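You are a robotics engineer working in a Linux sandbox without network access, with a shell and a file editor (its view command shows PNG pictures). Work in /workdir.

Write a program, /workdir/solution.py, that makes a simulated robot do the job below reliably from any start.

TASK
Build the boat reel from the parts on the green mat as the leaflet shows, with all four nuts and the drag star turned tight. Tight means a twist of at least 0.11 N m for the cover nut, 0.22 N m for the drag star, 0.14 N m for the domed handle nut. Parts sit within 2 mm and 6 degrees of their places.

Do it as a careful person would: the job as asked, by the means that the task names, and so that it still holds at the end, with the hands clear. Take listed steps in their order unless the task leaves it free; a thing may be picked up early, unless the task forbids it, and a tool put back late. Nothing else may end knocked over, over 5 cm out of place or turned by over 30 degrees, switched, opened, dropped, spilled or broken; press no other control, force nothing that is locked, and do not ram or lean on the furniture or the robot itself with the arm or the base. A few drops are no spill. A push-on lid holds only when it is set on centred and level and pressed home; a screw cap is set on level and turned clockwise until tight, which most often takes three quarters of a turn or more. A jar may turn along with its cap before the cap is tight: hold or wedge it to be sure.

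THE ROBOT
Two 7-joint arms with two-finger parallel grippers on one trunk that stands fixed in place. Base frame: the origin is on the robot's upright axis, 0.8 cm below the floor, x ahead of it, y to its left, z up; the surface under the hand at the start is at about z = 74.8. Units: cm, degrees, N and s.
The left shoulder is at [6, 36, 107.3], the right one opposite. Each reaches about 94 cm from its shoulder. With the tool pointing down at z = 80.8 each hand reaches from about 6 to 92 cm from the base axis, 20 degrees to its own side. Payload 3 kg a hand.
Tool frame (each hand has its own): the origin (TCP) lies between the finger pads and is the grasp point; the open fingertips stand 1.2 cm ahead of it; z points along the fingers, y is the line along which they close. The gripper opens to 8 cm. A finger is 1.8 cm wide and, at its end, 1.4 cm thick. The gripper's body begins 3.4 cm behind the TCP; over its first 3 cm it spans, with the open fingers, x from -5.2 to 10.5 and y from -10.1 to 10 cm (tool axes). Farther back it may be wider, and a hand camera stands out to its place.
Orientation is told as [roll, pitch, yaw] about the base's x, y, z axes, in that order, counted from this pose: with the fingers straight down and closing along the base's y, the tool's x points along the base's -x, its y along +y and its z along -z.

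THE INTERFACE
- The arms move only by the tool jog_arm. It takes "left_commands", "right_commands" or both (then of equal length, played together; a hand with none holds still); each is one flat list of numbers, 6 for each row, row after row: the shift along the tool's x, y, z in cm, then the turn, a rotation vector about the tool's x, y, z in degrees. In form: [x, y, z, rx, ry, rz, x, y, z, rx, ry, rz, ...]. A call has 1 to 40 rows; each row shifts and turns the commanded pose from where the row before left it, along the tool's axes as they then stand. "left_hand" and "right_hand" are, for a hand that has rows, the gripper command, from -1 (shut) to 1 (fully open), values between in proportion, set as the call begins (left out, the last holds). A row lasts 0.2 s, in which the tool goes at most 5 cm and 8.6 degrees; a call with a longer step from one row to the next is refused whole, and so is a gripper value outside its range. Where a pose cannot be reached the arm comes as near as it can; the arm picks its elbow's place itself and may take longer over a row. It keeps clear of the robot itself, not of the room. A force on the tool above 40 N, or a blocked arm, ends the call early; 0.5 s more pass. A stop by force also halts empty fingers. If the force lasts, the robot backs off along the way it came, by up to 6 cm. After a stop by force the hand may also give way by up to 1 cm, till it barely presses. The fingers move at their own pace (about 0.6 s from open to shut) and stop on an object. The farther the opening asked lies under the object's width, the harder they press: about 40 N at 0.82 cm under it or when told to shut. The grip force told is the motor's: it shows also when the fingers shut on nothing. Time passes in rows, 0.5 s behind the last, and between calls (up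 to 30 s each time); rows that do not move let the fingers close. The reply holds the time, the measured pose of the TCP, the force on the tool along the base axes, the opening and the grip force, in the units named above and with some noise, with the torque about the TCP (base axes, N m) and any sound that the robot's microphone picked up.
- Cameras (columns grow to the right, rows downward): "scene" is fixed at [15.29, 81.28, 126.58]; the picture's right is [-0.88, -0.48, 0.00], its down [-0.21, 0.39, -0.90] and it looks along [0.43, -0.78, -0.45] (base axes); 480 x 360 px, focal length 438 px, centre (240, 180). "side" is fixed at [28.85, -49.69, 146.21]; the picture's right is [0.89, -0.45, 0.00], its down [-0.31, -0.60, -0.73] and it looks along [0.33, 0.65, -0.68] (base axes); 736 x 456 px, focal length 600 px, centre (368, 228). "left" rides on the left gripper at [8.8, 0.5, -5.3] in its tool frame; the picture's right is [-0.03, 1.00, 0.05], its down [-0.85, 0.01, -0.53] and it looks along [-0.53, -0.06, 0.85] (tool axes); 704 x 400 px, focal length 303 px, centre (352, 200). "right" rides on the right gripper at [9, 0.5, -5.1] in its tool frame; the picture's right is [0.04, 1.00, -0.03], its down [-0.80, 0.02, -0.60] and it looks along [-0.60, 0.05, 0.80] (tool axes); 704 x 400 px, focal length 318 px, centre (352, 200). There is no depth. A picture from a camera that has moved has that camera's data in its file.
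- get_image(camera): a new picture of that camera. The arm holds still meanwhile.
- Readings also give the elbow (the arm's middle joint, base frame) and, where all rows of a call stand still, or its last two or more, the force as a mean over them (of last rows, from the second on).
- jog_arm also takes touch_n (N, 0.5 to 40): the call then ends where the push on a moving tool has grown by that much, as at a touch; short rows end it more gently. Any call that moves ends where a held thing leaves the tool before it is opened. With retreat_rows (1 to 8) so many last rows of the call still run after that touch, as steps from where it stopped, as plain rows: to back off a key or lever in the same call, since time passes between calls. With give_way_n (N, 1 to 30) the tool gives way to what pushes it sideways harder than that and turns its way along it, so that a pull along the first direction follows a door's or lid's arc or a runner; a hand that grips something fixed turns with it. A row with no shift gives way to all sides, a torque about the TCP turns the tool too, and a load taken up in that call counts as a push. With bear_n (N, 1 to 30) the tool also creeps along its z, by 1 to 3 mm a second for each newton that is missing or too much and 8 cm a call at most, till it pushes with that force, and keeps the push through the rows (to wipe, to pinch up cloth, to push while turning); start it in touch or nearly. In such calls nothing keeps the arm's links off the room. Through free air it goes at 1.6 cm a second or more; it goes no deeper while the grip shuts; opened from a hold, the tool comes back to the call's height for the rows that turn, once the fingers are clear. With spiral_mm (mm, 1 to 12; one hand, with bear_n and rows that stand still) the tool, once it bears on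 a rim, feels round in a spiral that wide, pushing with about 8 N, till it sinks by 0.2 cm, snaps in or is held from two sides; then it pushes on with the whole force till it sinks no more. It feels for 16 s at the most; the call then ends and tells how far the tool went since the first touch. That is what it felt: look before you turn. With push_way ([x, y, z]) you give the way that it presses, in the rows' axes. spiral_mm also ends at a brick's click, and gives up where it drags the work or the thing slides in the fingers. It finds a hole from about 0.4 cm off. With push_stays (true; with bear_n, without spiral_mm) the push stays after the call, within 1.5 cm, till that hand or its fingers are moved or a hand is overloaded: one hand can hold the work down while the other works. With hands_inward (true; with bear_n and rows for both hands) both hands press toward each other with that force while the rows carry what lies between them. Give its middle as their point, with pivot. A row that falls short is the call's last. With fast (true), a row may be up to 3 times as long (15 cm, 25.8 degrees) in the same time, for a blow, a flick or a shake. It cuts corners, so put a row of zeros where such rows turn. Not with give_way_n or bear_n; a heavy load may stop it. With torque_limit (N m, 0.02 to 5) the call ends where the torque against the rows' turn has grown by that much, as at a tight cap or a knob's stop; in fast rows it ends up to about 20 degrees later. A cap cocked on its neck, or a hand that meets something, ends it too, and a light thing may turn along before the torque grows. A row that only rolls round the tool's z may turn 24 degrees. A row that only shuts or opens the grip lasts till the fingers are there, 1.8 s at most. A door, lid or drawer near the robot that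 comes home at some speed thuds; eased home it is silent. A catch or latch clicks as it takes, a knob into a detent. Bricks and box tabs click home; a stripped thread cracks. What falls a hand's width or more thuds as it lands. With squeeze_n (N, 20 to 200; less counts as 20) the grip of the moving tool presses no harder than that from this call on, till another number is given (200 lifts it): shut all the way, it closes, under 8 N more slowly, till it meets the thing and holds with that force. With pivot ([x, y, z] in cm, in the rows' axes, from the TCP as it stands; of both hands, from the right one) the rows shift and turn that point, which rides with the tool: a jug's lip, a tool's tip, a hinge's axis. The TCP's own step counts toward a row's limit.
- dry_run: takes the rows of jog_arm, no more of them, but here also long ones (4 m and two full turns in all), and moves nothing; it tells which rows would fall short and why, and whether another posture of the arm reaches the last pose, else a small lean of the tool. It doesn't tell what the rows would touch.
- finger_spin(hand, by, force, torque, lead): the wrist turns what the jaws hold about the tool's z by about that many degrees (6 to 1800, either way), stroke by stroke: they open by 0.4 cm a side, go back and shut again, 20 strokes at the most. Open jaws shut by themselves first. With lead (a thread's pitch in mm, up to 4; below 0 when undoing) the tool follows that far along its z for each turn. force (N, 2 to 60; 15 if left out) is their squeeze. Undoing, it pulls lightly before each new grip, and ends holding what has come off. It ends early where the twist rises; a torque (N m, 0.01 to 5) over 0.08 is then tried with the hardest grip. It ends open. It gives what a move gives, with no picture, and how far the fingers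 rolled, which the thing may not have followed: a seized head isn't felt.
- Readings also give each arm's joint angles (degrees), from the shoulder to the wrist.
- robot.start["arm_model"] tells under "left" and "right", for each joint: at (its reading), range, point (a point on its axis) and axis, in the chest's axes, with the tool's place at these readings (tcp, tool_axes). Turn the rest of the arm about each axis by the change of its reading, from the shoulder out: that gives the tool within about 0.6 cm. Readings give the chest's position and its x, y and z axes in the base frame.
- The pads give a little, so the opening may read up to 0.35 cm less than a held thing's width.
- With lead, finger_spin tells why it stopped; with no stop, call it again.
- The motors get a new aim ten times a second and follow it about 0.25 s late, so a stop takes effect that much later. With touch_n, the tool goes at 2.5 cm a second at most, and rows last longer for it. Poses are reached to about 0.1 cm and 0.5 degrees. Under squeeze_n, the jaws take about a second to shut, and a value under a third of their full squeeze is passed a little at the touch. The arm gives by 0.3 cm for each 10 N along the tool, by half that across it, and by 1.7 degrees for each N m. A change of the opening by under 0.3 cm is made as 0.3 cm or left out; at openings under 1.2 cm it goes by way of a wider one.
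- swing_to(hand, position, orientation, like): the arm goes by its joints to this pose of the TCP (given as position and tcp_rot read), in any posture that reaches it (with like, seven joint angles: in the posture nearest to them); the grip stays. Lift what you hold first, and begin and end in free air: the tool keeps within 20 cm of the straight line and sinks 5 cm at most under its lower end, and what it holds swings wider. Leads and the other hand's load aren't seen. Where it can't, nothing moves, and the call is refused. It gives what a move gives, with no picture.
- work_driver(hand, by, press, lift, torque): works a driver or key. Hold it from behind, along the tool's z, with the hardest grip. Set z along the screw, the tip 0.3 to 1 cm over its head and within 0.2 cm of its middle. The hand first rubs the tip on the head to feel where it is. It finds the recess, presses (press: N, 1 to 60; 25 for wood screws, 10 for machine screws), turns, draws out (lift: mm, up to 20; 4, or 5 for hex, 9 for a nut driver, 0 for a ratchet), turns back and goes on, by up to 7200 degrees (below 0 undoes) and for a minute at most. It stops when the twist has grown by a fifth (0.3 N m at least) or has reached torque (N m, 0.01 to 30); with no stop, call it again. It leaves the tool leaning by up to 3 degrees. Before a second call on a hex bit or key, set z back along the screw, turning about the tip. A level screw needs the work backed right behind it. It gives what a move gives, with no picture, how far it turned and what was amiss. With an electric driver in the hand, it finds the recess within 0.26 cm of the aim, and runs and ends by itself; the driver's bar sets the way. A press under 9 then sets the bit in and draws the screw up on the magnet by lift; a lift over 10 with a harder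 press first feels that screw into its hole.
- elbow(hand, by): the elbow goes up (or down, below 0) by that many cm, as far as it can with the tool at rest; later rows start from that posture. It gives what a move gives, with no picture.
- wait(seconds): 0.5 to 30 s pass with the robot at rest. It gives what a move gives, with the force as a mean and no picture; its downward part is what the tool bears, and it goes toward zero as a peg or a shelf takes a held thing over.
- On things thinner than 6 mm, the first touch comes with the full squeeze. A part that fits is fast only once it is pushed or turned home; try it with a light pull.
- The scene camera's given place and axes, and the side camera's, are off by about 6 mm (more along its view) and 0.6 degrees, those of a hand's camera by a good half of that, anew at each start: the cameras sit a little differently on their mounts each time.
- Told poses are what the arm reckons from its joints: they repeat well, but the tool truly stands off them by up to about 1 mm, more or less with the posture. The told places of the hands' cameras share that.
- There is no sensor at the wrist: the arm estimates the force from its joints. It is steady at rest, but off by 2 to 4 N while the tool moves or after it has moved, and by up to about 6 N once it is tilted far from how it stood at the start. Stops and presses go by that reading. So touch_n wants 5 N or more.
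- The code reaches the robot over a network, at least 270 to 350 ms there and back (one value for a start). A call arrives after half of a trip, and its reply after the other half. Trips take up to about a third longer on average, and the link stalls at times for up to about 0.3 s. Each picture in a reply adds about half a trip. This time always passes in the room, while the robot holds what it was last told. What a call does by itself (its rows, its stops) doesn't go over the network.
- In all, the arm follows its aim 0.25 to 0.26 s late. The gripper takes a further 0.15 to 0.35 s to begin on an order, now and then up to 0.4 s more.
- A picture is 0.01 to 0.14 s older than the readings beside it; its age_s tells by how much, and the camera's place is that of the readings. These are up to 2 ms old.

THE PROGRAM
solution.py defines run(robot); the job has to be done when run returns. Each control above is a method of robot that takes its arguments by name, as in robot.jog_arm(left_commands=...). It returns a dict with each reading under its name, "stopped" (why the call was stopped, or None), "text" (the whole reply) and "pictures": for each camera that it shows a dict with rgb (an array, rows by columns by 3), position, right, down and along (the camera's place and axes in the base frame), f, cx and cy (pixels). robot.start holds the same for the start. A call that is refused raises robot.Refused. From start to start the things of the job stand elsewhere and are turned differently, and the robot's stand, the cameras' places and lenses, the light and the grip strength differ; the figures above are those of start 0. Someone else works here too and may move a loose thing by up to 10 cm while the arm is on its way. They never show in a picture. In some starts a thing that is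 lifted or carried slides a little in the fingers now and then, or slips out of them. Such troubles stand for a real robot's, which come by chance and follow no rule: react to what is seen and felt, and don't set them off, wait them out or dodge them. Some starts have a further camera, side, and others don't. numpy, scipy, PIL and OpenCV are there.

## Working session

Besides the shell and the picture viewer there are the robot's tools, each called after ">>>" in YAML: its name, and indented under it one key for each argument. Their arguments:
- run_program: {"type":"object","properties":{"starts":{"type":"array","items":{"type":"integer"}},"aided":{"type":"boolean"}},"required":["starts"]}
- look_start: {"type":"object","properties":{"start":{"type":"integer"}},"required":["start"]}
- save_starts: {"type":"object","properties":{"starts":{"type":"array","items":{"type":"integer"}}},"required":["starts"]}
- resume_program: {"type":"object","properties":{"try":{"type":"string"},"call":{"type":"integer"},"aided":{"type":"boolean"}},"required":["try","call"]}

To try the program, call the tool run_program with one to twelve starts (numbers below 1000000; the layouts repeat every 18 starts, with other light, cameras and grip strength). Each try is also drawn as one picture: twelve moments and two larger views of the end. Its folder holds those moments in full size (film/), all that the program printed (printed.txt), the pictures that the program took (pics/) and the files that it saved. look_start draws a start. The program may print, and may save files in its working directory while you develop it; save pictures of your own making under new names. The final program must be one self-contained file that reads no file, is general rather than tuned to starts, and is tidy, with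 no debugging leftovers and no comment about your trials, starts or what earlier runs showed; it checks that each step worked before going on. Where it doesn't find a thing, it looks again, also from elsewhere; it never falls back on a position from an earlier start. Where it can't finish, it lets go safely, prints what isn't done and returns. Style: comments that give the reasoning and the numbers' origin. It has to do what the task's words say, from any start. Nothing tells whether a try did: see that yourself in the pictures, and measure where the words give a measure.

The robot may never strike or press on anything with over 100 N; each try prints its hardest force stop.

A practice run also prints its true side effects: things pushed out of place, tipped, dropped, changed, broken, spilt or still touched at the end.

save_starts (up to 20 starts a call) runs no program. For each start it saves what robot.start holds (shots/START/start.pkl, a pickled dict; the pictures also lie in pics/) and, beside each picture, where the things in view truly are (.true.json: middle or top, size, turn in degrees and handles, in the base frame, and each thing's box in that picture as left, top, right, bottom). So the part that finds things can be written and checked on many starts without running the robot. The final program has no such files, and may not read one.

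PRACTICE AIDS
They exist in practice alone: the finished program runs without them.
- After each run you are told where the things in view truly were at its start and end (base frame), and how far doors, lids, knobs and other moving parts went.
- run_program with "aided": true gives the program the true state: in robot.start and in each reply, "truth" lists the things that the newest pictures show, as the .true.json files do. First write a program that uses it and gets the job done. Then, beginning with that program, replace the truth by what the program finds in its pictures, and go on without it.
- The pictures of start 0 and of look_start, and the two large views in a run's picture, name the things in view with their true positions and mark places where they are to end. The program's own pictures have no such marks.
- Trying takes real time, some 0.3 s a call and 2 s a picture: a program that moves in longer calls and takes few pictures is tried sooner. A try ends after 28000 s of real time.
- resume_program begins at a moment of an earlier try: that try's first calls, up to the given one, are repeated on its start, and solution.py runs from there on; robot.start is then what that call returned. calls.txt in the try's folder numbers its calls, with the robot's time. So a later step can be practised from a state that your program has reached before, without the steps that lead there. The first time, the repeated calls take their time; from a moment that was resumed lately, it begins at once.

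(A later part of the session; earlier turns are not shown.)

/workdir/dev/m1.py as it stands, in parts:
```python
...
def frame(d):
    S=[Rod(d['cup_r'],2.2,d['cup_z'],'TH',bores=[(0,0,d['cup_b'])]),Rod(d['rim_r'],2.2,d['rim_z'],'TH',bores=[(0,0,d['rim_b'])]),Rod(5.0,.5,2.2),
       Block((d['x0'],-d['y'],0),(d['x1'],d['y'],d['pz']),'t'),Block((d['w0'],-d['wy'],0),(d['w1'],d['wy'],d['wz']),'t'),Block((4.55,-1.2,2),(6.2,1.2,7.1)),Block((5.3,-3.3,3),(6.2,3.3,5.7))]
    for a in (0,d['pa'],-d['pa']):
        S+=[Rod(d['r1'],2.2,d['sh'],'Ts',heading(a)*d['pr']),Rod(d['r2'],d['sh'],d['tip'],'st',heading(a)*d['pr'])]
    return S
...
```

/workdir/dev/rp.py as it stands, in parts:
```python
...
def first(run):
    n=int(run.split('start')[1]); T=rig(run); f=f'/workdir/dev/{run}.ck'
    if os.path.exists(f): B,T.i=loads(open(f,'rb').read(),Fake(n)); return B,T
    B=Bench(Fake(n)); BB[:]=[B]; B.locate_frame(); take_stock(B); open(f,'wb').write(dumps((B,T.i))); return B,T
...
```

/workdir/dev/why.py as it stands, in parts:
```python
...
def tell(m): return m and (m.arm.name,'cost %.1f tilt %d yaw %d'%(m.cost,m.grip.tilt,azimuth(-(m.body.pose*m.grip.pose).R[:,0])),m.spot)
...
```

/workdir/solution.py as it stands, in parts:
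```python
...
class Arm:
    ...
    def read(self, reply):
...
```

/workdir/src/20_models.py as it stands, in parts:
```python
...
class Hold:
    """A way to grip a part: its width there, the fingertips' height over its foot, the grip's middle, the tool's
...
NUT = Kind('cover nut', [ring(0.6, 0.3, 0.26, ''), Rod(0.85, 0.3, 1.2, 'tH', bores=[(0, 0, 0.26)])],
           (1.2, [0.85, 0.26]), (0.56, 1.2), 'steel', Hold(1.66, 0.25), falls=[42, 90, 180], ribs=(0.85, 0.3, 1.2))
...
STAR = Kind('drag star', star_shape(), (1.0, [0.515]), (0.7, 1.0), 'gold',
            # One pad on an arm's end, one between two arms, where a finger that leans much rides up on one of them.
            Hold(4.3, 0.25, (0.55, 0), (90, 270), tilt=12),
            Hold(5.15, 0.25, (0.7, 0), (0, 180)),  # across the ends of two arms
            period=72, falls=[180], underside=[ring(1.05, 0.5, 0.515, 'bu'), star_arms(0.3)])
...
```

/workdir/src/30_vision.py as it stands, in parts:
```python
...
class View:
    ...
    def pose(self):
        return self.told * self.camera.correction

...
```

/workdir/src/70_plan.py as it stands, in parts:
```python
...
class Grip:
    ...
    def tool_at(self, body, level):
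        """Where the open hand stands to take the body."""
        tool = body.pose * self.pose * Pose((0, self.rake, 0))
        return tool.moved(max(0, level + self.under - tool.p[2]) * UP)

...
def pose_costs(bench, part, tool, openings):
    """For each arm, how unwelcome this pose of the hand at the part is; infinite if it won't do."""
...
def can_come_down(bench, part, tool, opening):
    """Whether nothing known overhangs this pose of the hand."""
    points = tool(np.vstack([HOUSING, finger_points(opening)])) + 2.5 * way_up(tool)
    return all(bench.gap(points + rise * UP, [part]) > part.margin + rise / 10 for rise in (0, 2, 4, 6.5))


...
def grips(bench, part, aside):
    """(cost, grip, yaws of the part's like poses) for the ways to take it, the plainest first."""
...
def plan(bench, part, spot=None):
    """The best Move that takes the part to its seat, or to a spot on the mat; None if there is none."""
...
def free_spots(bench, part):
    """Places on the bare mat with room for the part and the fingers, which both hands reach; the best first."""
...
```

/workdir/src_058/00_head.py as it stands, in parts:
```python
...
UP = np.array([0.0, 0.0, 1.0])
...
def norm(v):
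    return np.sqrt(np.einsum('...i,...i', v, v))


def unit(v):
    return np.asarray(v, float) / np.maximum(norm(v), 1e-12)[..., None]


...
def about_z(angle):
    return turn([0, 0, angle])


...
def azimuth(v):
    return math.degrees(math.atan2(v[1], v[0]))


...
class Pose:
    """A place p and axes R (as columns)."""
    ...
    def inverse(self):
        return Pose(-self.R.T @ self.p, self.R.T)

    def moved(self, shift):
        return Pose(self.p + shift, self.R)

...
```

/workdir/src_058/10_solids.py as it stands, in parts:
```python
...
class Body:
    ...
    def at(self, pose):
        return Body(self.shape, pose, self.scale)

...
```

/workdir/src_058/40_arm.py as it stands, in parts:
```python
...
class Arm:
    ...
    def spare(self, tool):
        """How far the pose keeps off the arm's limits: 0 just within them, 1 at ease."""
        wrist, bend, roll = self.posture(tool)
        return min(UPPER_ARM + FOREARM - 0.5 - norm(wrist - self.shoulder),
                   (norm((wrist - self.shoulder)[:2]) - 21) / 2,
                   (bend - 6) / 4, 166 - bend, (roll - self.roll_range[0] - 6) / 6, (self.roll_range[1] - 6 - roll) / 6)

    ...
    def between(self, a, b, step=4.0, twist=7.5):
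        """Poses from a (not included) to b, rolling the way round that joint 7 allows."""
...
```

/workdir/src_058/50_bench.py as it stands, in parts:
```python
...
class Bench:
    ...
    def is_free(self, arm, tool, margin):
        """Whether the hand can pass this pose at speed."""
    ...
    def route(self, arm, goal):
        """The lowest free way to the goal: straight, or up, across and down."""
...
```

View /workdir/v/a.png

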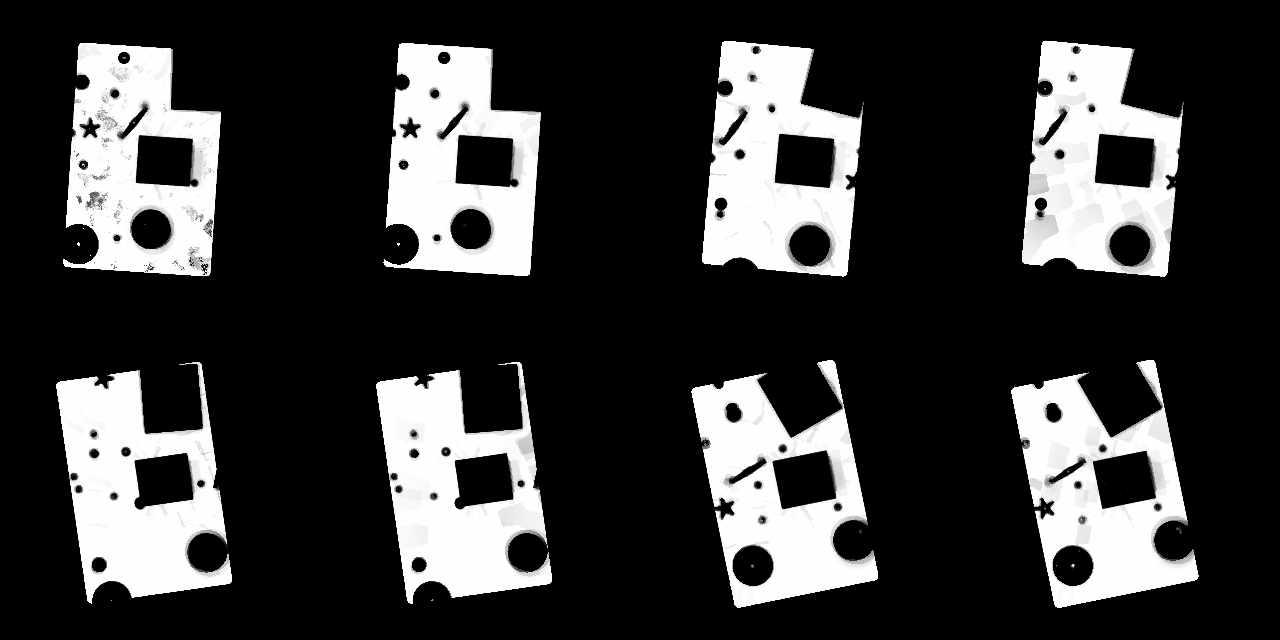

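```bash
cd /workdir/dev; cat > t3.py <<'E'
from why import *
B,T=first('058_start186'); arm=B.active=B.arms[1]; B.frame=arm.frame
B.parts[8].body=B.parts[8].body.at(Pose([73.8,9.5,B.level]))
N=[p for p in B.parts if p.kind is NUT]; a=min(N,key=lambda p:norm(p.body.pose.p[:2]-(68.4,-17.2))); a.body=a.body.at(Pose([59.8,-18.4,B.level]))
part=max(N,key=lambda p:p.body.pose.p[0]); part.body=part.body.at(Pose([80.4,-1,B.level]))
for s in free_spots(B,part):
    m=plan(B,part,s); print(s,tell(m))
    if not m: continue
    arm=m.arm; tool=m.body.pose*m.grip.pose; arm.aim=arm.pose=tool.moved(2.5*UP); arm.opening=m.grip.width; arm.load=m.body.at(tool.inverse()*m.body.pose); keep,part.body=part.body,None
    goal=(Pose(s,B.frame.pose.R@about_z(m.yaw))*m.grip.pose).moved(6*UP); R=B.route(arm,goal)
    print('  goal yaw',azimuth(-goal.R[:,0]),len(R),[(int(p.p[0]),int(p.p[1]),int(p.p[2]-B.level)) for p in R[::3]])
    for z in range(4,16,2):
        ok=[]
        for off in (-16,-12,-8,-4,0,4,8,12,16):
          for sh in (.25,.5):
           for k,Rm in enumerate((arm.aim.R,goal.R)):
            a_,b_=[e.moved(UP*(B.level+z-e.p[2])) for e in (arm.aim,goal)]; via=Pose(a_.p+sh*(b_.p-a_.p)+off*unit(np.cross(UP,b_.p-a_.p)),Rm)
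            if all(B.is_free(arm,p,1.6) and arm.spare(p)>0 for p in [a_]+arm.between(a_,via,2)+arm.between(via,b_,2)): ok.append((off,sh,k))
        print('   z',z,B.is_free(arm,a_,1.6),ok[:6])
    part.body=keep; arm.load=None
E
cat > t4.py <<'E'
from why import *
rng=np.random.default_rng(0); H=STAR.holds
sets={'now':H,'pm9':(H[0],Hold(5.15,.25,(.7,0),(0,180,9,-9,171,189))),'pinch':(*H,Hold(.7,.25,(2.55,0),(0,180),tilt=12))}
def can(B,part):
    for gc,grip,likes in grips(B,part,True):
        for like in likes:
            body=part.body.at(part.body.pose*Pose(R=about_z(like))); tool=grip.tool_at(body,B.level)
            if pose_costs(B,part,tool,(grip.width,grip.opening)).min()<np.inf and can_come_down(B,part,tool,grip.opening): return 1
    return 0
for n in (188,186):
    B,T=first('058_start%d'%n); part=B.parts[13]; part.margin=-.2
    for p in B.parts:
        if p is not part: p.body=None
    for y in (-4,0,4,8):
        r={k:'' for k in sets}
        for yaw in range(0,36,6):
            part.body=part.body.at(Pose(B.frame.pose([13.5,y,0]),about_z(yaw)))
            for k in sets: STAR.holds=sets[k]; r[k]+=str(can(B,part))
        print(n,y,r,flush=True)
E
python3 t3.py > /tmp/a.txt 2>&1 & timeout 400 python3 t4.py; wait; cat /tmp/a.txt
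```

```text
188 -4 {'now': '000000', 'pm9': '000000', 'pinch': '000000'}
188 0 {'now': '000010', 'pm9': '001111', 'pinch': '000010'}
188 4 {'now': '111111', 'pm9': '111111', 'pinch': '111111'}
188 8 {'now': '111111', 'pm9': '111111', 'pinch': '111111'}
186 -4 {'now': '111111', 'pm9': '111111', 'pinch': '111111'}
186 0 {'now': '111110', 'pm9': '111111', 'pinch': '111111'}
186 4 {'now': '000000', 'pm9': '000000', 'pinch': '000000'}
186 8 {'now': '000000', 'pm9': '000000', 'pinch': '000000'}
[ 53.75 -14.42  74.43] ('right', 'cost 5.6 tilt 12 yaw -140', array([ 53.75, -14.42,  74.43]))
  goal yaw 17.243562836470748 42 [(80, -1, 6), (80, -1, 12), (80, -1, 16), (77, -2, 16), (74, -3, 16), (71, -5, 16), (68, -6, 16), (66, -8, 16), (63, -9, 16), (60, -11, 16), (57, -12, 16), (54, -13, 16), (53, -14, 14), (53, -14, 9)]
   z 4 False []
   z 6 False []
   z 8 False []
   z 10 False []
   z 12 True [(-16, 0.25, 0), (-16, 0.5, 0), (-16, 0.5, 1), (-12, 0.25, 0), (-12, 0.25, 1), (-12, 0.5, 0)]
   z 14 True [(-16, 0.25, 0), (-16, 0.5, 0), (-16, 0.5, 1), (-12, 0.25, 0), (-12, 0.25, 1), (-12, 0.5, 0)]
[57.75  3.58 74.43] ('right', 'cost 5.6 tilt 12 yaw -140', array([57.75,  3.58, 74.43]))
  goal yaw 81.58561677997491 29 [(80, -1, 6), (80, -1, 12), (78, 0, 12), (74, 0, 12), (70, 0, 12), (67, 1, 12), (63, 2, 12), (60, 3, 12), (57, 3, 12), (57, 3, 7)]
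   z 4 False []
   z 6 False []
   z 8 False []
   z 10 False []
   z 12 True [(-12, 0.5, 0), (-8, 0.25, 0), (-8, 0.5, 0), (-4, 0.25, 0), (-4, 0.5, 0), (-4, 0.5, 1)]
   z 14 True [(-12, 0.5, 0), (-8, 0.25, 0), (-8, 0.5, 0), (-4, 0.25, 0), (-4, 0.5, 0), (-4, 0.5, 1)]
[59.75 -2.42 74.43] ('right', 'cost 5.6 tilt 12 yaw -140', array([59.75, -2.42, 74.43]))
  goal yaw 14.199244233993626 40 [(80, -1, 6), (80, -1, 12), (79, -1, 14), (77, -1, 14), (75, -1, 14), (73, -1, 14), (70, -1, 14), (68, -1, 14), (66, -1, 14), (64, -2, 14), (61, -2, 14), (59, -2, 14), (59, -2, 10), (59, -2, 7)]
   z 4 False []
   z 6 False []
   z 8 False []
   z 10 False []
   z 12 True [(-16, 0.5, 0), (-12, 0.25, 0), (-12, 0.5, 0), (-8, 0.25, 0), (-8, 0.5, 0), (-4, 0.25, 0)]
   z 14 True [(-16, 0.5, 0), (-12, 0.25, 0), (-12, 0.5, 0), (-8, 0.25, 0), (-8, 0.5, 0), (-4, 0.25, 0)]
[ 53.75 -18.42  74.43] ('right', 'cost 5.6 tilt 12 yaw -140', array([ 53.75, -18.42,  74.43]))
  goal yaw 27.846175941946683 40 [(80, -1, 6), (80, -1, 12), (80, -1, 16), (77, -3, 16), (74, -5, 16), (71, -7, 16), (68, -9, 16), (65, -11, 16), (61, -13, 16), (58, -15, 16), (55, -17, 16), (53, -18, 16), (53, -18, 11), (53, -18, 7)]
   z 4 False []
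   z 6 False []
   z 8 False []
   z 10 False []
   z 12 True [(-16, 0.25, 0), (-16, 0.25, 1), (-16, 0.5, 0), (-16, 0.5, 1), (-12, 0.25, 0), (-12, 0.25, 1)]
   z 14 True [(-16, 0.25, 0), (-16, 0.25, 1), (-16, 0.5, 0), (-16, 0.5, 1), (-12, 0.25, 0), (-12, 0.25, 1)]
```

```bash
cd /workdir/dev && cat final.sh && ./final.sh; cd /workdir && wc -l solution.py && diff -r src src_058; nproc; python3 -c "import ast,sys; ast.parse(open('solution.py').read()); print('ok')"
```

```text
#!/bin/bash
cd /workdir; cat src/*.py | grep -v '#DBG$' > solution.py; python3 -m py_compile solution.py; wc solution.py; awk 'length>120' solution.py; grep -n "debug\|traceback\|open(\|DBG" solution.py; cp solution.py solution_clean.py; cp src/*.py src_v6/; sync; date
  2614  17145 132849 solution.py
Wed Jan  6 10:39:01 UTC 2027
2614 solution.py
diff -r src/20_models.py src_058/20_models.py
22,23c22
<     yaws against the part if not all will do, how much deeper the tips go by feel, round a thin part, and how far
<     the hand may be tilted."""
---
>     yaws against the part if not all will do, and how much deeper the tips go by feel, round a thin part."""
25,26c24,25
<     def __init__(self, width, tips, at=(0, 0), closing=None, sink=0.0, tilt=90):
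<         self.width, self.tips, self.at, self.closing, self.sink, self.tilt = width, tips, at, closing, sink, tilt
---
>     def __init__(self, width, tips, at=(0, 0), closing=None, sink=0.0):
>         self.width, self.tips, self.at, self.closing, self.sink = width, tips, at, closing, sink
154,156c153
<             # One pad on an arm's end, one between two arms, where a finger that leans much rides up on one of them.
<             Hold(4.3, 0.25, (0.55, 0), (90, 270), tilt=12),
<             Hold(5.15, 0.25, (0.7, 0), (0, 180)),  # across the ends of two arms
---
>             Hold(4.2, 0.25, (0.55, 0), (90, 270)),  # one pad on an arm's end, one between two arms
diff -r src/30_vision.py src_058/30_vision.py
22c22
<     colour cast and exposure, `colours` how things look to it once these are allowed for."""
---
>     colour cast and exposure."""
25,26c25
<         self.told_mount, self.correction = mount, Pose()
<         self.white, self.colours = np.zeros(3), dict(COLOURS)
---
>         self.told_mount, self.correction, self.white = mount, Pose(), np.zeros(3)
97c96
<         middle, spread = self.camera.colours[colour]
---
>         middle, spread = COLOURS[colour]
diff -r src/37_finding.py src_058/37_finding.py
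4c4
<     """Sets the camera's white from the stand's grey base and the mat round it, and notes the mat's own hue."""
---
>     """Sets the camera's white from the stand's grey base and the mat round it."""
11,12d10
<     usual, spread = np.array(COLOURS['mat'])
<     camera.colours['mat'] = usual + np.clip(green - grey - usual, -0.2, 0.2) * (1, 1, 0), spread
diff -r src/60_parts.py src_058/60_parts.py
18c18
<         self.blocked = []  # tool poses that met something unknown on the way down to it, or got no hold of it
---
>         self.blocked = []  # tool poses that met something unknown on the way down to it
diff -r src/70_plan.py src_058/70_plan.py
183,184c183
<     by_the_rim = [hold for hold in kind.holds if hold.width > kind.radius]
<     for hold in by_the_rim if fallen else kind.holds if aside else kind.holds[:1]:
---
>     for hold in kind.holds[-1:] if fallen else kind.holds if aside else kind.holds[:1]:
194c193
<             if abs(tilt) <= (hold.tilt if aside or kind is not BEARING else 0):  # the bearing needs a straight push
---
>             if aside or tilt == 0 or kind is not BEARING:  # the bearing needs a straight push
diff -r src/80_skills.py src_058/80_skills.py
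53d52
<         part.blocked.append(goal)
diff -r src/90_run.py src_058/90_run.py
8,9d7
<     if not free_spots(bench, part):  # the map may still show parts that have been taken since
<         bench.ground.update(bench.survey())
2
ok
```

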